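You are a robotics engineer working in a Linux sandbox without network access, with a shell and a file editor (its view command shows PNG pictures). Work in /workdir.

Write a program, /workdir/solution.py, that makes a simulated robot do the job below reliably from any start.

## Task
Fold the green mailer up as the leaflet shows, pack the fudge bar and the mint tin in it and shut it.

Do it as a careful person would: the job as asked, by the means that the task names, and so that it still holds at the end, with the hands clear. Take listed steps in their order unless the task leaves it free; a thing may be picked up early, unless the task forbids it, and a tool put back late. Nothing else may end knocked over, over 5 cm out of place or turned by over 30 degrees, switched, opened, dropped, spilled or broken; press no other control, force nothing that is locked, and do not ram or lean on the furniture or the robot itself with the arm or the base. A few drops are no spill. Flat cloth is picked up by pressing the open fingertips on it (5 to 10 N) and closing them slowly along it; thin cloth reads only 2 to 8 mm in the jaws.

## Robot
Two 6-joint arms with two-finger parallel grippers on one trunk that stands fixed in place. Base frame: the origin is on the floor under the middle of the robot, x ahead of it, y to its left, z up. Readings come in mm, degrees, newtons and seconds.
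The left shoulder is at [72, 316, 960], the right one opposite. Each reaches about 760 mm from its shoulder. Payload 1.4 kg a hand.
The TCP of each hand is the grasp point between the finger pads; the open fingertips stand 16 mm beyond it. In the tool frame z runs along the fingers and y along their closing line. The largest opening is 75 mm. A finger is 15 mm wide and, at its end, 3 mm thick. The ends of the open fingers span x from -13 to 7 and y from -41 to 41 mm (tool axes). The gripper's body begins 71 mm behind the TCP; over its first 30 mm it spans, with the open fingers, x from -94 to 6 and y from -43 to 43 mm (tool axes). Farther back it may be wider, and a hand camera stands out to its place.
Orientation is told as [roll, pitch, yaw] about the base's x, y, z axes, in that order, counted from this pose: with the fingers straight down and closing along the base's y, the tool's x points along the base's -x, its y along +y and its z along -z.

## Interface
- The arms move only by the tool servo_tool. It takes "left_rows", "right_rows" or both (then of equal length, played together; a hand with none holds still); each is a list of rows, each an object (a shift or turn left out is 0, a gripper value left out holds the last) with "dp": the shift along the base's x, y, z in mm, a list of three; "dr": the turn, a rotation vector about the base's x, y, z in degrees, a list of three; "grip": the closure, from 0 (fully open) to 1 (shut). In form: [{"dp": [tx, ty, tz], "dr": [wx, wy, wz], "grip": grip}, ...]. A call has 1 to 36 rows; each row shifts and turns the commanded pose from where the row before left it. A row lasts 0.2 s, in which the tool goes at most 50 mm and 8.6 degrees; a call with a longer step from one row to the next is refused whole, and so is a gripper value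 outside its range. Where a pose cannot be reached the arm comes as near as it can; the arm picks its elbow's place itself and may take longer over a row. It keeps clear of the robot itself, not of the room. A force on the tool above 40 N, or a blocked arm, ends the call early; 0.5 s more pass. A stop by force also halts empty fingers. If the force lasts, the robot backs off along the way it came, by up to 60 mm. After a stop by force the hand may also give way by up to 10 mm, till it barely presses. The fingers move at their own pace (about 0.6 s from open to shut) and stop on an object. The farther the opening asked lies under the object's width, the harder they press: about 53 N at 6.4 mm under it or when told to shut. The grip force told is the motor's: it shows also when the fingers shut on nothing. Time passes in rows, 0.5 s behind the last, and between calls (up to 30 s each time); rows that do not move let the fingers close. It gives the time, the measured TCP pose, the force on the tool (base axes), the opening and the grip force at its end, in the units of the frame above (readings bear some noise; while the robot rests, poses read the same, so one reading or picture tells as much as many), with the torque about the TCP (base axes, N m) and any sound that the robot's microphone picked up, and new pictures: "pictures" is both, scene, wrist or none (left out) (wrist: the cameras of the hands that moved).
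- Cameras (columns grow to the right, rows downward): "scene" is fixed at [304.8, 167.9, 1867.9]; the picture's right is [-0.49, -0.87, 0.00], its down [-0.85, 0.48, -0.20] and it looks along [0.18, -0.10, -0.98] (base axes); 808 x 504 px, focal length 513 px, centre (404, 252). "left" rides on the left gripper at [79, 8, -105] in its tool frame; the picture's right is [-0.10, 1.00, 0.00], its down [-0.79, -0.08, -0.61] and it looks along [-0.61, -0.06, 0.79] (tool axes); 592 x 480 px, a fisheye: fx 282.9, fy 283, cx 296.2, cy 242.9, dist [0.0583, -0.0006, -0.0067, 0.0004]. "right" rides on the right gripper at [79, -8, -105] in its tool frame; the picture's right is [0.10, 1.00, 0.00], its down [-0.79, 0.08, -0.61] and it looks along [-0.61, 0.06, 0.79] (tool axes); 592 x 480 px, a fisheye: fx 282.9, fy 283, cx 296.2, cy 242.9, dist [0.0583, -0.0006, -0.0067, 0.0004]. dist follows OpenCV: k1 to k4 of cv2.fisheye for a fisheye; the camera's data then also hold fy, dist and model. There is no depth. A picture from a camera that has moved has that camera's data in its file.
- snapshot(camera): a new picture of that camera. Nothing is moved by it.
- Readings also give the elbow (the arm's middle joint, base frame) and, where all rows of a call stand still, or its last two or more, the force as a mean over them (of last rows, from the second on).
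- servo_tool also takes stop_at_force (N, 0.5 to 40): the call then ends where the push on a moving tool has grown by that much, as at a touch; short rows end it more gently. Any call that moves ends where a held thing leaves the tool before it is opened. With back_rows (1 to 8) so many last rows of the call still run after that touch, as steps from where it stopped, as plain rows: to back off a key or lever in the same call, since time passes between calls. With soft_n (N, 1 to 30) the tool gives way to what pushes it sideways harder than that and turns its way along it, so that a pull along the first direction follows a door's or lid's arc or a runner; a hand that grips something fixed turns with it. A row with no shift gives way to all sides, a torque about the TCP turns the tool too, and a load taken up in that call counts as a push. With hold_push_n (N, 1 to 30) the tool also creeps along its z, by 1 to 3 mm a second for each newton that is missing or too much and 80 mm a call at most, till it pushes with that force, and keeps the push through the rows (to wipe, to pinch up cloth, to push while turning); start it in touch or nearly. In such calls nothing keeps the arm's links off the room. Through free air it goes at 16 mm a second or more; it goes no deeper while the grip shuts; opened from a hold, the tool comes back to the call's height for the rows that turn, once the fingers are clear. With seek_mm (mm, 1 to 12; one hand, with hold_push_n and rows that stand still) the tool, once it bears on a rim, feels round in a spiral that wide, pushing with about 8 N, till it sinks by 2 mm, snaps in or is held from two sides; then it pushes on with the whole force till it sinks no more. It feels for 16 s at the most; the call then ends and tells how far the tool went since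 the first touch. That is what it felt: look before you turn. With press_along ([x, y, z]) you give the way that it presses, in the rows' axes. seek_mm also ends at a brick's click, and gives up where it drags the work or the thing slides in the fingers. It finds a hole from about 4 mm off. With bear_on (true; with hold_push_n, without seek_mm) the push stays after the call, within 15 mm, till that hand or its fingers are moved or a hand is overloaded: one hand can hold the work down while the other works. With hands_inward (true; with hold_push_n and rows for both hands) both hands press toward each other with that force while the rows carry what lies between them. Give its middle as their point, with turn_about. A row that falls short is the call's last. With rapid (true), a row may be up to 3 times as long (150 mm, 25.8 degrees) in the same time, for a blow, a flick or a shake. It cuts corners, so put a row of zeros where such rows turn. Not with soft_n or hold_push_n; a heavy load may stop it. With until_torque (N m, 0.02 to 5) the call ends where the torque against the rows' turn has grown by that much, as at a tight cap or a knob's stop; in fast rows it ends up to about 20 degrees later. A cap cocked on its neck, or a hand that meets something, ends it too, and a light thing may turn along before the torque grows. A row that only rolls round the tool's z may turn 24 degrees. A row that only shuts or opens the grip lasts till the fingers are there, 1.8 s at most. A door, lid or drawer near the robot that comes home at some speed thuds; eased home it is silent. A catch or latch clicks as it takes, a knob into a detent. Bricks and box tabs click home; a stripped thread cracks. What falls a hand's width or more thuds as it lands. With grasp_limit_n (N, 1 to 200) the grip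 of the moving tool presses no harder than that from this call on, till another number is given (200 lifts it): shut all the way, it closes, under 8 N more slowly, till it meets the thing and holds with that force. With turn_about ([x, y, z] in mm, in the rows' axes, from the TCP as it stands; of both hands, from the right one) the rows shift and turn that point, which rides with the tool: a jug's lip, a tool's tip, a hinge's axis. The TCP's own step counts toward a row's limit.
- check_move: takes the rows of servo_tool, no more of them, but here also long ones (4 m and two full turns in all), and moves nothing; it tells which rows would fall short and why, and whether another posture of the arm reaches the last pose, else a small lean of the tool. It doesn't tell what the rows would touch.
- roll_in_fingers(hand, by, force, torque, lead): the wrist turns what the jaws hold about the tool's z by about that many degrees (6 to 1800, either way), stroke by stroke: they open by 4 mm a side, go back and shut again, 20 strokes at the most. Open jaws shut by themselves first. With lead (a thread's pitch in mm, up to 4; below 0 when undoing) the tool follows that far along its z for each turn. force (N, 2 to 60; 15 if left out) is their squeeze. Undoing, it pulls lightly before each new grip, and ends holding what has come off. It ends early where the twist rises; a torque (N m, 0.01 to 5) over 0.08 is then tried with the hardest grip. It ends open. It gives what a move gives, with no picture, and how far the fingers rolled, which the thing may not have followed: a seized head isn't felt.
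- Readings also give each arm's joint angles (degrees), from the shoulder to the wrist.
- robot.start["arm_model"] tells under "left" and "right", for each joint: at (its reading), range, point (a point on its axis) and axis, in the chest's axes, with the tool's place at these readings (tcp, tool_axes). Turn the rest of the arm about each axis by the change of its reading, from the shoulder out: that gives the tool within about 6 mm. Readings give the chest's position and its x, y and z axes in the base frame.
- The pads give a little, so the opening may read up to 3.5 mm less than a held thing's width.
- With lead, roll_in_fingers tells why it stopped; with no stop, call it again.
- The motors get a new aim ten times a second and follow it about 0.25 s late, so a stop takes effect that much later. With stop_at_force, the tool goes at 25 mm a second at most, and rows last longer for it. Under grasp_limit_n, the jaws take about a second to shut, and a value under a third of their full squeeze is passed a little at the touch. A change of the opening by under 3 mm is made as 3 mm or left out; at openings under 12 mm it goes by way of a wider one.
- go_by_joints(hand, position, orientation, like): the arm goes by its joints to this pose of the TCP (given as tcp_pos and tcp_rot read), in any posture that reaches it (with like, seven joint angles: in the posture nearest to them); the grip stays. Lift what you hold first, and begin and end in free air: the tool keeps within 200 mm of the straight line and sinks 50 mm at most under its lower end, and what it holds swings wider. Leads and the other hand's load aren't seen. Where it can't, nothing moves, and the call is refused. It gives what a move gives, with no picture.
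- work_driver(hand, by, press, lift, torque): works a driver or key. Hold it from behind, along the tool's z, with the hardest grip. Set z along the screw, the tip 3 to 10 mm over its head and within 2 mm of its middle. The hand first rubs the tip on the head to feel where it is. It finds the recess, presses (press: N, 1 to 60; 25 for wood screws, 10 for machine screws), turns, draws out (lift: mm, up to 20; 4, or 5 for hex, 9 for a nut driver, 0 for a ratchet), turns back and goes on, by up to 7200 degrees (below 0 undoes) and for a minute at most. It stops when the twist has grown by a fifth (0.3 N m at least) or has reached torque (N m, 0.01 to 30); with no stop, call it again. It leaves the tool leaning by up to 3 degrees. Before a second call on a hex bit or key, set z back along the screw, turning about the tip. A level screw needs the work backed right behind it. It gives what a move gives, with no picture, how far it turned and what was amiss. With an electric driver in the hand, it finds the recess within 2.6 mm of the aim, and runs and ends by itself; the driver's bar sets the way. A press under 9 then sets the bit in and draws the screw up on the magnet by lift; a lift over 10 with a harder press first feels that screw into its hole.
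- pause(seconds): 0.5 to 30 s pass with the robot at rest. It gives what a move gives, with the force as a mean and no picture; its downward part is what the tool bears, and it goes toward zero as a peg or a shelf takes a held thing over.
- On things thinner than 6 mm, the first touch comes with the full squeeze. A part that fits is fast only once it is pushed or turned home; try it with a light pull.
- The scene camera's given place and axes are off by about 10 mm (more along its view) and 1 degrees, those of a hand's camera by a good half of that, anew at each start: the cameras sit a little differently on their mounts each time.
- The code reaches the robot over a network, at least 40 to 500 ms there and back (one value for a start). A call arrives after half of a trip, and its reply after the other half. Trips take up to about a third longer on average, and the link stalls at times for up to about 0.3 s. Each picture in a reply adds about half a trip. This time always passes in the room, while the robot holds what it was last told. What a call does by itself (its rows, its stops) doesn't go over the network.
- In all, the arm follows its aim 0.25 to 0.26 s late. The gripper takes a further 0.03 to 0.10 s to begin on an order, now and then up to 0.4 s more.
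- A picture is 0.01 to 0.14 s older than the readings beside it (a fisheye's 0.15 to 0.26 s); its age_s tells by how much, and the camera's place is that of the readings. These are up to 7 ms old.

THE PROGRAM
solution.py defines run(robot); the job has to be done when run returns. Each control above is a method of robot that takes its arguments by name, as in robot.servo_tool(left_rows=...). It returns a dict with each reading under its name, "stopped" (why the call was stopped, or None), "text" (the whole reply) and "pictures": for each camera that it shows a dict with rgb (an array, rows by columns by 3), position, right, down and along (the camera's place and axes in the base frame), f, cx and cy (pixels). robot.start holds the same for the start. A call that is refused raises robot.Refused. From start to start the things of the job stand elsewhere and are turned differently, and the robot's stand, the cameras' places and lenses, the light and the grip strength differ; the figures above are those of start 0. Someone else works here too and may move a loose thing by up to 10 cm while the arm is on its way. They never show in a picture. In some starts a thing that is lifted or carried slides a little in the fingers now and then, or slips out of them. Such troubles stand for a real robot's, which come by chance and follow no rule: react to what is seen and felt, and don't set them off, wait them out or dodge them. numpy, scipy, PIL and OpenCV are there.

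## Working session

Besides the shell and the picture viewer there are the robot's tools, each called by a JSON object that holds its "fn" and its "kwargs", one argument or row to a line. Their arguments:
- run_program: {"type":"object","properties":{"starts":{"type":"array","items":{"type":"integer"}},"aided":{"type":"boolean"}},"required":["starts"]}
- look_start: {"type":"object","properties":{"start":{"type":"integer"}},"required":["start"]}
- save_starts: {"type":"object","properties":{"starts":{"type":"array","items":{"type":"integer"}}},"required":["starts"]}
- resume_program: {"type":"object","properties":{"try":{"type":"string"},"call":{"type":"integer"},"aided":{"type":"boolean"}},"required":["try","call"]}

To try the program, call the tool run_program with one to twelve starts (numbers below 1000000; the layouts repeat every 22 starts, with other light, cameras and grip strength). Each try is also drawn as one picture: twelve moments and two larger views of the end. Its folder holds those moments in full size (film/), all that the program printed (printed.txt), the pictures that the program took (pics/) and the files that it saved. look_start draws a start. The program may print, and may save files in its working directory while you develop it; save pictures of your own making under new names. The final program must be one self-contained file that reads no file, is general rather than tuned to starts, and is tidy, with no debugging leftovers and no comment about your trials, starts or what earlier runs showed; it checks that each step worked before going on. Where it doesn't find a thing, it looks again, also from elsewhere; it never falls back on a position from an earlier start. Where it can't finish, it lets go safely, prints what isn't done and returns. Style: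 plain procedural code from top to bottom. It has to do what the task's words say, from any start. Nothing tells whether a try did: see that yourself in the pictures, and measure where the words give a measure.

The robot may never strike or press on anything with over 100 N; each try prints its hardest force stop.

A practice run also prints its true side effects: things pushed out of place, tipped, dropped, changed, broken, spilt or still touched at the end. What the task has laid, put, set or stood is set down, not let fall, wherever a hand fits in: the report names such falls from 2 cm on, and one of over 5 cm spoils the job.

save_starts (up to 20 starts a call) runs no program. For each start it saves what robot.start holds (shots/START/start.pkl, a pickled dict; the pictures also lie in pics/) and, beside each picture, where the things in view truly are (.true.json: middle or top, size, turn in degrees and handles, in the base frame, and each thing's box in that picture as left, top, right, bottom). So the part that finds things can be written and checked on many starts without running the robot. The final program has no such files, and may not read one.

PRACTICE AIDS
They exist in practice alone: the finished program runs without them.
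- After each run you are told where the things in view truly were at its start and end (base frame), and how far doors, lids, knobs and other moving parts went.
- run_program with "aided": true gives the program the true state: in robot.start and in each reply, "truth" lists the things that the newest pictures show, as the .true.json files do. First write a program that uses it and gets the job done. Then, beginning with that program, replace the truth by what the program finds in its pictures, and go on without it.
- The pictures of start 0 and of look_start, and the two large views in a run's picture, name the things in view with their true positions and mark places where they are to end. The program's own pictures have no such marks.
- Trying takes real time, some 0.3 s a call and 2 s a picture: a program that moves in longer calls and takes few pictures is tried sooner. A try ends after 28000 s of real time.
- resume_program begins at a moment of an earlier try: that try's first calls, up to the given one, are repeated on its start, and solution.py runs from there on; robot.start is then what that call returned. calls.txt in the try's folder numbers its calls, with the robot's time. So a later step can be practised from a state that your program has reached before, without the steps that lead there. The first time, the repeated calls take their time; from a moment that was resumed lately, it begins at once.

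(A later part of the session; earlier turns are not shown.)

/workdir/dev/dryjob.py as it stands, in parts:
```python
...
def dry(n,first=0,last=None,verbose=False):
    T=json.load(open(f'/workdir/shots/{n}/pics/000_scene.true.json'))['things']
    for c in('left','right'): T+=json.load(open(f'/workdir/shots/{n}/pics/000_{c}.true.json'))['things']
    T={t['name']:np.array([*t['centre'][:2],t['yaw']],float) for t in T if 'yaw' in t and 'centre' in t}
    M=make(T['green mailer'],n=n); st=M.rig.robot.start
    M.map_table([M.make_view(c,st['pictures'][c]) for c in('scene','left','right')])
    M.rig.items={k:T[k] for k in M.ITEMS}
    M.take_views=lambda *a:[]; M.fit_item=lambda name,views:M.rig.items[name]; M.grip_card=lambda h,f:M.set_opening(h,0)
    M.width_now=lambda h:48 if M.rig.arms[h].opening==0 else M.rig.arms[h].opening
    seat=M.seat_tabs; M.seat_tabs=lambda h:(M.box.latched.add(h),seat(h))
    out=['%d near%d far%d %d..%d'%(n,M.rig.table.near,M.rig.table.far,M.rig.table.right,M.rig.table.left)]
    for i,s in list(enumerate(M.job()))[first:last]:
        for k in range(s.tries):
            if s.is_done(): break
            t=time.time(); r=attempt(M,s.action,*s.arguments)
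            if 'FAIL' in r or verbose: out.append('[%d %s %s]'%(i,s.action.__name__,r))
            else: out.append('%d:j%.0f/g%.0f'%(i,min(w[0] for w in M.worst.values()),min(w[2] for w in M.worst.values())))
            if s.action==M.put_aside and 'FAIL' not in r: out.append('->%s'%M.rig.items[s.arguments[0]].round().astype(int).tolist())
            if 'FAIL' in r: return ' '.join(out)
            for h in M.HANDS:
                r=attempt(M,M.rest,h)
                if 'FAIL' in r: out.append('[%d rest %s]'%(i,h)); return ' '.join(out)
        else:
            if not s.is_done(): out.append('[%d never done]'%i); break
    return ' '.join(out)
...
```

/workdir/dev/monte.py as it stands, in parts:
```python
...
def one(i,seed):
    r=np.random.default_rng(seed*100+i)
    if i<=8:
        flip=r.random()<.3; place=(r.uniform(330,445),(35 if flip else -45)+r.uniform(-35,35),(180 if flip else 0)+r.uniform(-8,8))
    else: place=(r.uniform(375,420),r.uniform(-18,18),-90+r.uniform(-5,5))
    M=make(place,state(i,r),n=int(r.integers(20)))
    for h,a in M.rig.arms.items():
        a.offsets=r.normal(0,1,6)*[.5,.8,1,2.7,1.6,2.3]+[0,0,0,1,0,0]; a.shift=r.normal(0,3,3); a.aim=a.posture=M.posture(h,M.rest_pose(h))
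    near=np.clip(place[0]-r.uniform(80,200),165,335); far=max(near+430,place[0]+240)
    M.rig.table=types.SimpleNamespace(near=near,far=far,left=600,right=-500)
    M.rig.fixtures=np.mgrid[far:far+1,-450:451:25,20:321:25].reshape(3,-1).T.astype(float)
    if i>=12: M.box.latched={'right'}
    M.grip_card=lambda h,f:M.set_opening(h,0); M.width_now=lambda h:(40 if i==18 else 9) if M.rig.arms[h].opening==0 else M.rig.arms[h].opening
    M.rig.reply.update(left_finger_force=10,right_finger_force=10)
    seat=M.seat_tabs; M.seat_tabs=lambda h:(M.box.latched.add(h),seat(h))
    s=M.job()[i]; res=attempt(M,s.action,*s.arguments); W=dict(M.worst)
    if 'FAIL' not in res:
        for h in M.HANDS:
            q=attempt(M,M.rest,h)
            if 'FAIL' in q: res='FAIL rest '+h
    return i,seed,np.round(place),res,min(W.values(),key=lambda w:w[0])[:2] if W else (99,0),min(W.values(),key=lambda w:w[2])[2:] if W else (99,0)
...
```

```bash
cd /workdir && cat dev/driver.py
```

```text
"""dev harness: builds the program from parts, logs every call with the truth, saves state for resume"""
import sys,os,glob,types,pickle,time,traceback; import numpy as np, cv2
np.set_printoptions(precision=1,suppress=True,linewidth=200)
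def source(): return ''.join(open(f).read() for f in sorted(glob.glob('/workdir/dev/parts/*.py')))
def build():
    M=types.ModuleType('main'); src=source(); exec(compile(src,'main','exec'),M.__dict__); M._src=src; return M
def short(n): return {'floor':'floor','front':'F','back':'B','lid':'L','tuck':'T'}.get(n) or ''.join(w[0] for w in n.split())
NAME={'front wall':'front','back wall':'back','lid':'lid','tuck':'tuck','tuck flap':'tuck','lid tuck':'tuck'}
for h in('left','right'): NAME.update({f'{h} front ear':f'{h} front ear',f'{h} back ear':f'{h} back ear',f'{h} lid wing':f'{h} wing',f'{h} outer wall':f'{h} outer',f'{h} wall top':f'{h} top',f'{h} inner wall':f'{h} inner'})
fm=lambda v,f='%.0f':','.join(f%x for x in v)
D=types.SimpleNamespace(n=0,folds={},place=None,gauge=None,items={},fresh=set(),tilt=0,z=0,shown={})
def P(*a): print(*a,file=open('log.txt','a'))
def note(r):
    D.fresh=set()
    for t in r.get('truth') or []:
        n=t['name']
        if n=='green mailer': D.place=np.array([*t['centre'][:2],t['yaw']],float); D.tilt=t['tilt']; D.z=t['centre'][2]-741; D.fresh.add('floor')
        elif 'now' in t and n.startswith('green mailer'):
            k=NAME.get(n[13:],n[13:]); D.folds[k]=t['now']; D.fresh.add(k)
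        elif n in('fudge bar','mint tin'): D.items[n]=np.array([*t['centre'][:2],t['yaw'],t['centre'][2]-749,t['tilt']],float)
class Wrap:
    def __init__(s,robot): s.r=robot; s.start=robot.start; s.Refused=robot.Refused
    def __getattr__(s,k):
        f=getattr(s.r,k)
        def call(**kw):
            r=f(**kw); D.n+=1; note(r); D.last=r; return r
        return call
def to_cal(p):
    a,b=D.gauge; d=b[2]-a[2]; c,s=np.cos(np.radians(d)),np.sin(np.radians(d)); return np.r_[b[:2]+np.array([[c,-s],[s,c]])@(p[:2]-a[:2]),p[2]+d]
def attach(M,robot,resume=None):
    note(robot.start); W=Wrap(robot); open('program.py','w').write(M._src)
    if resume:
        rig,box,d=pickle.load(open(resume,'rb')); M.rig.__dict__.update(rig); M.box.__dict__.update(box); D.__dict__.update(d); note(robot.start); M.rig.robot=W; M.rig.reply=robot.start
    play=M.send
    def logged(tracks,**k):
        fr=sys._getframe(1)
        while fr.f_code.co_name in('play','move','travel','set_opening','rest','work','hold_down','let_up','move_both','swing','bear_down'): fr=fr.f_back
        try: r=play(tracks,**k)
        finally:
            Y=M.yawed(M.box.place[2]); R=M.rig.reply
            ch=[f'{short(n)}={a:.0f}' for n,a in D.folds.items() if abs(a-D.shown.get(n,0))>1.5]; D.shown.update({n:a for n,a in D.folds.items() if abs(a-D.shown.get(n,0))>1.5})
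            pl=fm(D.place)+('/z%.0f,t%.0f'%(D.z,D.tilt) if D.tilt or D.z else '') if D.place is not None else ''
            if pl!=D.shown.get('pl'): ch.insert(0,'box'+pl); D.shown['pl']=pl
            for n,p in D.items.items():
                if fm(p)!=D.shown.get(n): ch.append(n[:4]+fm(p)); D.shown[n]=fm(p)
            P('%d %s:%d'%(D.n,fr.f_code.co_name,fr.f_lineno),*['%s @%s e%s F%s w%.1f/%.0f'%(h[0],fm((M.pose_now(h)[0]-M.on_box(0,0,0))@Y),fm((M.pose_now(h)[0]-M.aimed_pose(h)[0])@Y),fm(np.array(R[h+'_wrist_force'])@Y),M.width_now(h),R[h+'_finger_force']) for h in tracks],*ch,(R['stopped'] or '')[:80],*[l[:110] for l in R['text'].split('\n') if l.strip() and not l.startswith(('t:','left_','right_','chest','left joints','right joints','truth','stopped'))][:3])
        return r
    M.send=logged; return W
def save(M,tag):
    rig={k:v for k,v in M.rig.__dict__.items() if k not in('robot','reply')}; d={k:v for k,v in D.__dict__.items() if k!='last'}
    pickle.dump((rig,dict(M.box.__dict__),d),open(f'{tag}.pkl','wb')); P(f'== {tag} call {D.n} t={M.rig.reply["t"]:.0f}')
def use_truth(M):
    def locate(*a,**k):
        M.box.place=to_cal(D.place); M.box.folds.update({n:a for n,a in D.folds.items() if n in M.PANELS})
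        M.rig.items={n:to_cal(p) for n,p in D.items.items()}
    M.locate=locate; locate()
def snap(M,tag,*cams):
    for c in cams:
        r=M.rig.robot.snapshot(camera=c); cv2.imwrite(f'{tag}_{c}.png',r['pictures'][c]['rgb'][...,::-1])
def begin(robot,G,resume=None,truth=True):
    M=build(); W=attach(M,robot,resume and f'/workdir/runs/{resume}.pkl')
    if not resume:
        M.get_ready(W); views=M.calibrate(8); M.map_table(views); pickle.dump(views,open('views.pkl','wb'))
        if D.place is not None: D.gauge=(D.place.copy(),M.box.place.copy())
        P('gauge',D.gauge,len(views),M.rig.table)
        for h,a in M.rig.arms.items(): P(h,a.offsets,a.shift,a.tip_shift,a.camera[0]-a.mount[0])
    if truth: use_truth(M)
    if not resume: save(M,'cal')
    G.update({k:v for k,v in M.__dict__.items() if k[0]!='_' and k!='run'}); return M
def offline(state,G):
    M=build(); rig,box,d=pickle.load(open(f'/workdir/runs/{state}.pkl','rb')); M.rig.__dict__.update(rig); M.box.__dict__.update(box); D.__dict__.update(d)
    G.update({k:v for k,v in M.__dict__.items() if k[0]!='_' and k!='run'}); return M

# ---- full-flow harness
def truth_now(M):
    if D.gauge is None or D.place is None: return None
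    return dict(place=to_cal(D.place),folds=dict(D.folds),items={n:to_cal(p) for n,p in D.items.items()},raw={n:p.copy() for n,p in D.items.items()})
def main(robot,resume=None,first=None,last=None,cheat=False,hook=None):
    M=build(); W=attach(M,robot,resume and f'/workdir/runs/{resume}.pkl'); os.makedirs('looks',exist_ok=True)
    def say(*a,**k): P('PRINT',*a); print(*a,**k)
    M.print=say
    take,shots,shares=M.take_views,[],[]
    def take_views(*names):
        out=[]
        for name in names:
            pic=M.rig.robot.snapshot(camera=name)['pictures'][name]; v=M.make_view(name,pic); out.append(v)
            shots.append(dict(name=name,pic={k:x for k,x in pic.items() if k!='rgb'},png=cv2.imencode('.png',pic['rgb'])[1],reply={k:x for k,x in M.rig.reply.items() if k not in('pictures','text','truth')}))
        return out
    M.take_views=take_views
    def state(): return pickle.dumps(({k:v for k,v in M.rig.__dict__.items() if k not in('robot','reply')},dict(M.box.__dict__)))
    def watched(fname,report):
        f=getattr(M,fname)
        def g(*a,**k):
            shots.clear(); shares.clear(); before=state(); t=time.process_time(); err=None
            try: return f(*a,**k)
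            except M.Failed as e: err=e; raise
            finally:
                if shots:
                    T=truth_now(M); pickle.dump(dict(fn=fname,args=a,kw=k,before=before,shots=list(shots),truth=T),open('looks/%04d.pkl'%D.n,'wb'))
                    P('%d %s n=%d cpu%.0f'%(D.n,fname.upper(),len(shots),time.process_time()-t),report(T,*a,**k),err or '')
                    if cheat and T and fname!='calibrate':
                        M.box.place=T['place']; M.box.folds.update({n:x for n,x in T['folds'].items() if n in M.PANELS}); M.rig.items.update(T['items'])
        setattr(M,fname,g)
    def rep_box(T,a=(),items=()):
        s=fm(M.box.place)+(' err '+fm(np.r_[(M.box.place-T['place'])[:2],M.wrap(M.box.place[2]-T['place'][2])],'%.1f') if T else '')
        return s+' '+' '.join('%s=%.0f'%(short(n),M.box.folds[n])+('/%.0f'%T['folds'].get(n,-99) if T else '') for n in a)+' '+rep_items(T,items)+' share '+fm(shares,'%.2f')
    def rep_items(T,a):
        return ' '.join(n[:4]+' '+fm(p)+(' err '+fm(np.r_[(p-T['items'][n])[:2],M.wrap(2*(p[2]-T['items'][n][2]))/2],'%.1f') if T and n in T['items'] else '') for n,p in M.rig.items.items() if n in a)
    watched('locate',rep_box)
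    cal=M.calibrate
    def calibrate(n):
        views=cal(n)
        if D.place is not None: D.gauge=(D.place.copy(),M.box.place.copy())
        P('gauge',D.gauge,len(views))
        for h,a in M.rig.arms.items(): P(h,a.offsets,a.shift,a.tip_shift,a.camera[0]-a.mount[0])
        return views
    M.calibrate=calibrate; watched('calibrate',lambda T,n:'')
    item=M.fit_item
    def fit_item(name,views):
        r=item(name,views)
        if len(views)==1:
            T=truth_now(M); pickle.dump(dict(fn='fit_item',args=(name,),before=state(),shots=shots[-1:],truth=T),open('looks/%04d.pkl'%D.n,'wb'))
            P(D.n,'PREGRASP',name,None if r is None else fm(r),'was',fm(M.rig.items[name]),'true',T and name in T['items'] and fm(T['items'][name]))
        return r
    M.fit_item=fit_item
    fit=M.fit_mailer
    def fit_mailer(*a):
        r=fit(*a); shares.append(r[2]); return r
    M.fit_mailer=fit_mailer
    job,carry=M.job,M.carry_out; count=[first or 0]
    M.job=lambda:job()[first or 0:last]
    def carry_out(step):
        if count[0]==0 and not resume: P(M.rig.table); save(M,'s00')
        P('--',count[0],step.what); n=D.n; carry(step); count[0]+=1
        if D.n!=n: save(M,'s%02d'%count[0])
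    M.carry_out=carry_out
    if resume:
        M.get_ready=lambda r:None; M.survey=lambda:None
        M.box.__dict__.setdefault('latched',set())
        M.rig.__dict__.setdefault('clicks',0); M.rig.__dict__.setdefault('trusts_scene',True); M.rig.__dict__.setdefault('sways',{h:np.eye(3) for h in M.HANDS})
        M.box.__dict__.setdefault('lid_give',10); M.rig.__dict__.setdefault('wall',M.rig.table.left+10)
    if hook: hook(M)
    try: M.run(W)
    except Exception: P(traceback.format_exc()); raise
    finally: P('END call %d t=%.0f'%(D.n,M.rig.reply['t']),' '.join('%s=%.0f'%(short(n),a) for n,a in D.folds.items()))
    return M
```

```bash
cd /workdir && cat dev/parts/90_run.py && cat dev/kin.py
```

```text
# ---------------------------------------------------------------- the job

def survey():
    """Calibrate the hands on the flat blank, and find the table and the items."""
    for count in (8, 9, 12):
        try:
            map_table(calibrate(count))
            return locate(items=ITEMS)
        except Failed as trouble:
            print(f"While looking round: {trouble}.")
            withdraw()
    raise Failed("the things weren't found")


def make_step(what, is_done, action, *arguments, folds=(), items=(), tries=3):
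    """A step of the job: its action is tried till the pictures after it, of these folds and items, show it done."""
    return SimpleNamespace(what=what, is_done=is_done, action=lambda: action(*arguments),
                           folds=folds, items=items, tries=tries)


def folded(angle, *names):
    return lambda: all(box.folds[name] > angle for name in names)


def job():
    ears = {hand: (hand + " back ear", hand + " front ear") for hand in HANDS}
    walls = ("front", "back", "lid") + ears["left"] + ears["right"]
    clearing = [make_step(f"putting the {name} aside", lambda name=name: is_aside(name), put_aside, name, items=[name])
                for name in ITEMS]
    return [
        *clearing,
        make_step("laying the blank out", lambda: is_at(sideways_place(), 22, 6), slide_blank, items=ITEMS, tries=12),
        *clearing,
        make_step("starting the front wall", folded(12, "front"), start_front_wall, folds=("front", "back", "floor")),
        make_step("folding the back wall up", folded(60, "back"), fold_back_wall, folds=walls),
        make_step("folding the front wall up", folded(66, "front"), fold_front_wall, folds=walls),
        make_step("turning the mailer", lambda: is_at(facing_place(), 45, 14), turn_box, folds=walls),
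        *(make_step(f"folding the {hand} ears in", folded(70, *ears[hand]), fold_ears, hand, folds=walls)
          for hand in HANDS),
        *(make_step(f"rolling the {hand} wall in", lambda hand=hand: is_latched(hand), fold_side_wall, hand,
                    folds=("front", "back", "lid", hand + " outer")) for hand in HANDS[::-1]),
        *(make_step(f"packing the {name}", lambda name=name: in_mailer(rig.items[name]), pack, name,
                    folds=["lid"], items=ITEMS, tries=5) for name in ITEMS),
        *(make_step(f"folding the {hand} wing", folded(90, hand + " wing"), fold_wing, hand,
                    folds=("lid", "tuck", hand + " wing")) for hand in HANDS[::-1]),
        make_step("folding the tuck", is_tuck_folded, fold_tuck, "right", folds=("lid", "tuck")),
        make_step("shutting the lid", folded(80, "lid"), shut_lid, "right",
                  folds=("lid", "tuck", "left wing", "right wing"), tries=8)]


def attempt(step, action):
    try:
        action()
    except Failed as trouble:
        print(f"While {step.what}: {trouble}.")
        withdraw()
    locate(step.folds, step.items)


def carry_out(step):
    for _ in range(step.tries):
        if step.is_done():
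            return
        if has_strayed():
            attempt(step, put_back)
        attempt(step, step.action)
    if not step.is_done():
        raise Failed(f"{step.what} didn't work")


def run(robot):
    get_ready(robot)
    steps = job()
    try:
        survey()
        while steps:
            carry_out(steps[0])
            steps.pop(0)
        print("The mailer is folded, packed and shut.")
    except Exception as trouble:
        withdraw()
        print(f"Stopped: {trouble}. Not done:", ", ".join(step.what for step in steps))
"""kinematic dry run: reach, joint margin and guard clearance of stage functions"""
import sys; sys.path.insert(0,'/workdir/dev')
import pickle,types,numpy as np
from driver import build
def make(place,folds={},n=4):
    M=build(); st=pickle.load(open(f'/workdir/shots/{n}/start.pkl','rb')); M.get_ready(types.SimpleNamespace(start=st)); M.rig.fixtures=np.zeros((0,3))
    M.box.place=np.array(place,float); M.box.folds.update(folds); M.rig.reply=dict(st); M.worst={}
    def play(tracks,**k):
        fr=sys._getframe(1)
        while fr.f_code.co_name in('move','travel','set_opening','rest','work','hold_down','let_up','move_both','lift_edge','swing','bear_down'): fr=fr.f_back
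        for i in range(max(map(len,tracks.values()))):
            for h,t in tracks.items():
                a=M.rig.arms[h]; a.posture,a.opening,a.force=t[min(i,len(t)-1)]; a.aim=M.leaning_in(a,a.posture,a.force)
                M.rig.reply[h+'_joint angles']=np.insert(a.posture,2,0); M.rig.reply[h+'_width']=a.opening
            for h in tracks:
                a=M.rig.arms[h]; w=M.worst.setdefault(fr.f_code.co_name,[99,0,99,0])
                jm,sc=M.joint_margin(a,a.aim),M.self_clearance(h,a.aim,a.opening)
                if jm<w[0]: w[:2]=jm,'%s%d'%(h[0],np.argmin(np.minimum(a.aim-a.limits[:,0],a.limits[:,1]-a.aim))+1)
                if sc<w[2]: w[2:]=sc,fr.f_lineno
        return ''
    M.play=play; M.locate=lambda *a,**k:None
    for h in M.HANDS: a=M.rig.arms[h]; a.aim=a.posture=M.posture(h,M.rest_pose(h))
    return M
def attempt(M,f,*a):
    M.worst={}
    try: f(*a)
    except M.Failed as e:
        tb=e.__traceback__; L=[]
        while tb: L.append(tb.tb_lineno); tb=tb.tb_next
        return 'FAIL%s'%L[1:3]
    return ' '.join('j%.0f%s/g%.0f'%(w[0],w[1],w[2]) for w in M.worst.values())
```

```bash
cd /workdir && sed -i "s/attempt(M,s.action,\*s.arguments)/attempt(M,s.action)/; s/s.action.__name__/s.what/; /s.action==M.put_aside/d" dev/dryjob.py dev/monte.py && time OMP_NUM_THREADS=1 python3 dev/dryjob.py ':' 0 1 2 3 49 50
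```

```text
0 near340 far805 -470..630 1:j23/g97 2:j18/g99 2:j22/g99 5:j12/g66 6:j20/g61 7:j21/g18 8:j20/g66 9:j20/g39 10:j20/g39 11:j20/g26 12:j20/g26 13:j23/g47 14:j30/g78 15:j20/g44 16:j20/g44 17:j21/g70 18:j22/g88
1 near170 far665 -515..560 0:j25/g63 1:j23/g85 2:j25/g64 5:j17/g67 6:j20/g61 7:j21/g21 8:j20/g41 9:j20/g24 10:j20/g24 11:j20/g26 12:j20/g26 13:j24/g26 14:j24/g26 15:j20/g45 16:j20/g45 17:j21/g54 18:j22/g77
2 near280 far755 -490..645 0:j22/g85 1:j24/g45 2:j22/g76 2:j16/g96 2:j22/g69 5:j18/g67 6:j20/g61 7:j21/g21 8:j20/g39 9:j20/g24 10:j20/g24 11:j20/g26 12:j20/g26 13:j23/g26 14:j23/g26 15:j20/g45 16:j20/g45 17:j21/g54 18:j22/g78
3 near176 far620 -425..705 0:j23/g85 1:j23/g85 2:j25/g22 2:j25/g14 2:j25/g39 5:j18/g67 6:j20/g61 7:j21/g21 8:j20/g43 9:j20/g24 10:j20/g24 11:j20/g26 12:j20/g26 13:j23/g26 14:j22/g26 15:j20/g45 16:j20/g45 17:j21/g54 18:j22/g77
49 near180 far655 -510..595 0:j23/g85 1:j23/g85 2:j24/g45 2:j23/g49 5:j19/g74 6:j20/g61 7:j21/g19 8:j19/g41 9:j20/g24 10:j20/g24 11:j20/g26 12:j20/g26 13:j23/g26 14:j23/g26 15:j20/g45 16:j20/g45 17:j21/g54 18:j22/g77
50 near226 far740 -515..540 0:j23/g46 1:j24/g72 2:j22/g62 2:j22/g64 5:j18/g68 6:j20/g61 7:j21/g21 8:j20/g39 9:j20/g24 10:j20/g24 11:j20/g26 12:j20/g26 13:j23/g26 14:j23/g26 15:j20/g45 16:j20/g45 17:j21/g54 18:j22/g78
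real	2m17.256s
user	3m57.385s
sys	0m0.636s
```

```bash
cd /workdir && cat dev/parts/10_head.py dev/parts/20_mailer.py dev/parts/30_arms.py
```

```text
"""Fold the green mailer, pack the fudge bar and the mint tin in it, and shut it.

Lengths are in mm, angles in degrees.  The work frame is the robot's base frame with z = 0 on the table.
The mailer's frame lies in the middle of its floor: u to the right, v toward the lid, z up.
A hand's pose is (position of the point between its fingertips, tool axes).
"""
import re
from contextlib import suppress
from types import SimpleNamespace

import cv2
import numpy as np
from scipy.ndimage import map_coordinates
from scipy.optimize import least_squares
from scipy.sparse.csgraph import dijkstra

TABLE_HEIGHT = 740.0
HANDS = ("left", "right")
SIDE = {"left": -1, "right": 1}
OTHER = {"left": "right", "right": "left"}
JOINTS = [0, 1, 3, 4, 5, 6]
TIP = 16.0
OPEN = 75.0
STIFFNESS = np.array([80.0, 80.0, 80.0, 40.0, 15.0, 15.0])

rig = SimpleNamespace()
box = SimpleNamespace()


class Failed(Exception):
    """A step did not work."""


# ---------------------------------------------------------------- geometry

def vec(*values):
    return np.array(values, float)


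def sin(angle):
    return np.sin(np.radians(angle))


def cos(angle):
    return np.cos(np.radians(angle))


def unit(v):
    return np.asarray(v, float) / np.linalg.norm(v)


def wrap(angle):
    return (angle + 180) % 360 - 180


def rotation(vector):
    return cv2.Rodrigues(np.radians(np.asarray(vector, float)))[0]


def rotvec(matrix):
    return np.degrees(cv2.Rodrigues(matrix)[0].ravel())


def yawed(angle):
    return rotation([0, 0, angle])


def squared_up(matrix):
    u, _, v = np.linalg.svd(matrix)
    return u @ v


def tool_axes(heading, lean=0.0, back=0.0):
    """Fingers down, with the hand's bulge toward `heading`.  The wrist then leans away from the bulge by `back`,
    and to the right of it by `lean`."""
    return yawed(heading) @ rotation([lean, 0, 0]) @ rotation([0, -back, 0]) @ np.diag([-1.0, 1.0, -1.0])


def along_outline(corners, step):
    """Points along a closed polygon, and the direction of its edge at each."""
    points, directions = [], []
    for a, b in zip(corners, np.roll(corners, -1, axis=0)):
        count = int(np.ceil(np.linalg.norm(b - a) / step))
        points += [a + (b - a) * (i + 0.5) / count for i in range(count)]
        directions += [unit(b - a)] * count
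    return np.array(points), np.array(directions)


# ---------------------------------------------------------------- the mailer's pattern

CARD = 3.0
FLOOR_U, FLOOR_V = 93.2, 56.5
EAR_U, WING_U = 90.0, 81.5
LID_V, TUCK_V = 119.5, 229.4
FRONT_EDGE, TUCK_EDGE, SIDE_EDGE = 119.7, 287.3, 225.0
WALL = 63.0


def make_panels():
    """name: parent, a point of its crease, the crease's axis, and its outline in the flat blank."""
    def panel(parent, pivot, axis, outline):
        outline = np.c_[np.array(outline, float), np.full(len(outline), CARD / 2)]
        rim, direction = along_outline(outline, 7.0)
        grid = np.mgrid[-228:229:12, -114:290:12].reshape(2, -1).T.astype(float)
        flat = outline[:, :2].astype(np.float32)
        face = [(*p, CARD / 2) for p in grid if cv2.pointPolygonTest(flat, tuple(p), True) > 2]
        return SimpleNamespace(parent=parent, pivot=vec(*pivot, CARD / 2), axis=vec(*axis, 0), outline=outline,
                               rim=rim, direction=direction, face=np.array(face).reshape(-1, 3))

    def both_halves(half):
        return half + [(-u, v) for u, v in reversed(half)]

    panels = {
        "floor": panel(None, (0, FLOOR_V), (-1, 0), both_halves([(94.5, -57.8), (94.5, 57.8)])),
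        "front": panel("floor", (0, -FLOOR_V), (-1, 0), both_halves([(91.3, -FRONT_EDGE), (91.3, -FLOOR_V)])),
        "back": panel("floor", (0, FLOOR_V), (1, 0), both_halves([(91.3, FLOOR_V), (91.3, 120.7)])),
        "lid": panel("back", (0, LID_V), (1, 0), both_halves([(83.5, LID_V), (83.5, 230.8)])),
        "tuck": panel("lid", (0, TUCK_V), (1, 0), both_halves(
            [(78.5, TUCK_V), (78.5, 266), (76.9, 274), (72.3, 281), (65.5, 285.6), (57.5, TUCK_EDGE)])),
    }
    ear = [(EAR_U, 60.5), (139, 60.5), (143.6, 65), (143.6, 103.5), (120, 116.4), (EAR_U, 116.4)]
    wing = [(WING_U, 123), (93, 125), (100, 128.5), (108, 134.5), (117.5, 144.5), (137, 169.6), (137, 204.6),
            (WING_U, 222.4)]
    for side in HANDS:
        s = SIDE[side]
        for name, parent, crease, outline in (
                ("front ear", "front", EAR_U, [(u, -v) for u, v in ear]),
                ("back ear", "back", EAR_U, ear),
                ("wing", "lid", WING_U, wing),
                ("outer", "floor", FLOOR_U, [(FLOOR_U, -57.8), (157.8, -57.8), (157.8, 57.8), (FLOOR_U, 57.8)]),
                ("top", side + " outer", 156.3, [(156.3, -55), (164.5, -55), (164.5, 55), (156.3, 55)]),
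                ("inner", side + " top", 163.2,
                 [(163.2, -52.6), (SIDE_EDGE, -52.6), (SIDE_EDGE, 52.6), (163.2, 52.6)])):
            panels[f"{side} {name}"] = panel(parent, (s * crease, 0), (0, -s), [(s * u, v) for u, v in outline])
    return panels


PANELS = make_panels()


def panel_frames(place, folds):
    """For each panel, the (R, t) that takes its points in the flat blank to the work frame."""
    frames = {}
    for name, panel in PANELS.items():
        axes, origin = frames[panel.parent] if panel.parent else (yawed(place[2]), vec(place[0], place[1], 0))
        turn = rotation(panel.axis * folds[name])
        frames[name] = axes @ turn, origin + axes @ (panel.pivot - turn @ panel.pivot)
    return frames


def mailer_points(place, folds, part="face"):
    frames = panel_frames(place, folds)
    return np.vstack([getattr(PANELS[name], part) @ axes.T + origin for name, (axes, origin) in frames.items()])


def on_box(u, v, z):
    return vec(box.place[0], box.place[1], 0) + yawed(box.place[2]) @ vec(u, v, z)


# ---------------------------------------------------------------- the arms

def load_arm(hand):
    """The arm's model, with balls round its links (centre, link, radius, radius against the trunk, finger side)."""
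    start = rig.robot.start
    model = start["arm_model"][hand]
    chest = vec(*start["chest position"]) - vec(0, 0, TABLE_HEIGHT)
    arm = SimpleNamespace(zero=np.array(model["at"])[JOINTS], limits=np.array(model["range"])[JOINTS],
                          points=np.array(model["point"])[JOINTS] + chest,
                          axes=np.array([unit(model["axis"][j]) for j in JOINTS]),
                          tool=squared_up(np.array(model["tool_axes"]).T),
                          offsets=np.zeros(6), shift=np.zeros(3), tip_shift=np.zeros(3))
    tcp = chest + model["tcp"]
    arm.tip = tcp + TIP * arm.tool[:, 2]
    arm.aim = arm.zero.copy()
    arm.opening = start[hand + "_width"]
    arm.force = np.zeros(3)
    arm.posture = arm.zero.copy()

    camera_y = -8 * SIDE[hand]
    in_tool = [((x, s * y, z), radius, radius + 6, s) for s in (-1, 1) for x, y, z, radius in (
        (0, 2, 8, 9), (-5, 3, -4, 11), (-3, 4, -16, 11), (-22, 4, -16, 11), (-2, 7, -32, 14), (-22, 7, -32, 14),
        (-42, 7, -32, 14), (-3, 10, -50, 16), (-25, 10, -50, 16), (-50, 10, -50, 16), (-85, 10, -50, 16))]
    in_tool += [((x, y, -75), 18, 30, 0) for x in (-85, -58, -30, -3) for y in (-35, 0, 35)]
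    in_tool += [((-44, 0, z), 32, 42, 0) for z in (-100, -120, -140)] + [((-44, 0, -167), 36, 45, 0)]
    in_tool += [((-88, y, -100), 16, 25, 0) for y in (-15, 15)] + [((87, camera_y, -116), 20, 28, 0)]
    in_tool += [((x, camera_y * (x + 10) / 80, -118), 13, 18, 0) for x in range(-10, 71, 16)]
    balls = [(tcp + arm.tool @ centre, 5, *sizes) for centre, *sizes in in_tool]
    wrist = tcp + arm.tool @ vec(-44, 0, -167)
    _, shoulder, elbow, joint4, joint5, _ = arm.points
    forearm = unit(joint4 - elbow)
    above = np.cross(arm.axes[3], forearm)
    balls += [(wrist + (joint5 - wrist) * s, 3, 42, 48, 0) for s in (0.9, 1.6)]
    balls += [(joint4 + arm.axes[3] * s, 2, 48, 56, 0) for s in (-10, 10)]
    balls += [(p, 2, 42, 45, 0) for p in np.linspace(elbow + 58 * above * np.sign(above[2]) + 45 * forearm, joint4, 8)]
    balls += [(p, 1, 42, 0, 0) for p in np.linspace(shoulder, elbow, 8)]
    arm.centres, arm.links, arm.radii, arm.trunk_radii, arm.fingers = (np.array(column) for column in zip(*balls))
    return arm


def link_frames(arm, joints):
    axes, origin, frames = np.eye(3), np.zeros(3), []
    for axis, point, angle in zip(arm.axes, arm.points, joints - arm.zero):
        turn = rotation(axis * angle)
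        axes, origin = axes @ turn, origin + axes @ (point - turn @ point)
        frames.append((axes, origin))
    return frames


def model_pose(arm, joints):
    """Where the robot believes its hand to be at these joint readings."""
    axes, origin = link_frames(arm, joints)[-1]
    return axes @ arm.tip + origin, axes @ arm.tool


def true_pose(arm, joints):
    position, axes = model_pose(arm, joints + arm.offsets)
    return position + arm.shift + axes @ arm.tip_shift, axes


def tip_jacobian(arm, joints):
    frames = link_frames(arm, joints)
    tip = frames[-1][0] @ arm.tip + frames[-1][1]
    axes = np.array([f[0] @ axis for f, axis in zip(frames, arm.axes)])
    points = np.array([f[0] @ point + f[1] for f, point in zip(frames, arm.points)])
    return tip, frames[-1][0] @ arm.tool, np.r_[np.cross(axes, tip - points).T, 150 * axes.T]


def solve_joints(arm, pose, seed):
    """The joint readings near `seed` at which the hand truly stands at `pose`, or None."""
    joints, target = seed + arm.offsets, pose[0] - arm.shift - pose[1] @ arm.tip_shift
    for _ in range(25):
        tip, axes, jacobian = tip_jacobian(arm, joints)
        error = np.r_[target - tip, 150 * np.radians(rotvec(pose[1] @ axes.T))]
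        if np.abs(error).max() < 0.05:
            joints = joints - arm.offsets
            return joints if joint_margin(arm, joints) > 1 else None
        step = np.degrees(np.linalg.solve(jacobian.T @ jacobian + 20 * np.eye(6), jacobian.T @ error))
        joints = joints + step * min(1, 20 / np.abs(step).max())
    return None


def leaning_in(arm, joints, force):
    """The command at which the soft joints push with `force` on something that stops them at `joints`."""
    return joints + np.degrees(tip_jacobian(arm, joints)[2][:3].T @ force / 1000 / STIFFNESS)


def joint_margin(arm, joints):
    return np.minimum(joints - arm.limits[:, 0], arm.limits[:, 1] - joints).min()


def posture(hand, pose):
    """The elbow-up joint readings for a pose, or None."""
    arm = rig.arms[hand]
    reach = pose[0] - arm.points[0]
    azimuth = np.degrees(np.arctan2(reach[1], reach[0]))
    roll = wrap(azimuth - np.degrees(np.arctan2(-pose[1][1, 0], -pose[1][0, 0])))
    return solve_joints(arm, pose, vec(SIDE[hand] * azimuth, 35, 90, 40, 80, SIDE[hand] * np.clip(roll, -100, 100)))


def arm_balls(hand, joints, opening):
    arm = rig.arms[hand]
    frames = link_frames(arm, joints)
    centres = arm.centres + np.outer(arm.fingers * opening / 2, arm.tool[:, 1])
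    axes, origins = np.array([f[0] for f in frames]), np.array([f[1] for f in frames])
    return np.einsum("nij,nj->ni", axes[arm.links], centres) + origins[arm.links]


def least_distance(a, radii_a, b, radii_b):
    squares = (a * a).sum(1)[:, None] + (b * b).sum(1) - 2 * a @ b.T
    return (np.sqrt(np.maximum(squares, 0)) - radii_a[:, None] - radii_b).min(initial=1000)


def self_clearance(hand, joints, opening, other_joints=None):
    """How far the arm keeps from the trunk's plate, from the other arm and from the wall on the left."""
    arm, other = rig.arms[hand], rig.arms[OTHER[hand]]
    balls = arm_balls(hand, joints, opening)
    outside = np.maximum(0, np.maximum(vec(-200, -500, 65) - balls, balls - vec(152, 500, 108)))
    others = arm_balls(OTHER[hand], other.aim if other_joints is None else other_joints, other.opening)
    return min((np.linalg.norm(outside, axis=1) - arm.trunk_radii).min(),
               least_distance(balls, arm.radii, others, other.radii), rig.wall - (balls[:, 1] + arm.radii).max())


def room_clearance(hand, joints, opening, obstacles):
    """How far the arm keeps from the table and from the given points."""
    arm = rig.arms[hand]
    balls = arm_balls(hand, joints + arm.offsets, opening) + arm.shift
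    return min((balls[:, 2] - arm.radii).min(), least_distance(balls, arm.radii, obstacles, 0))
```

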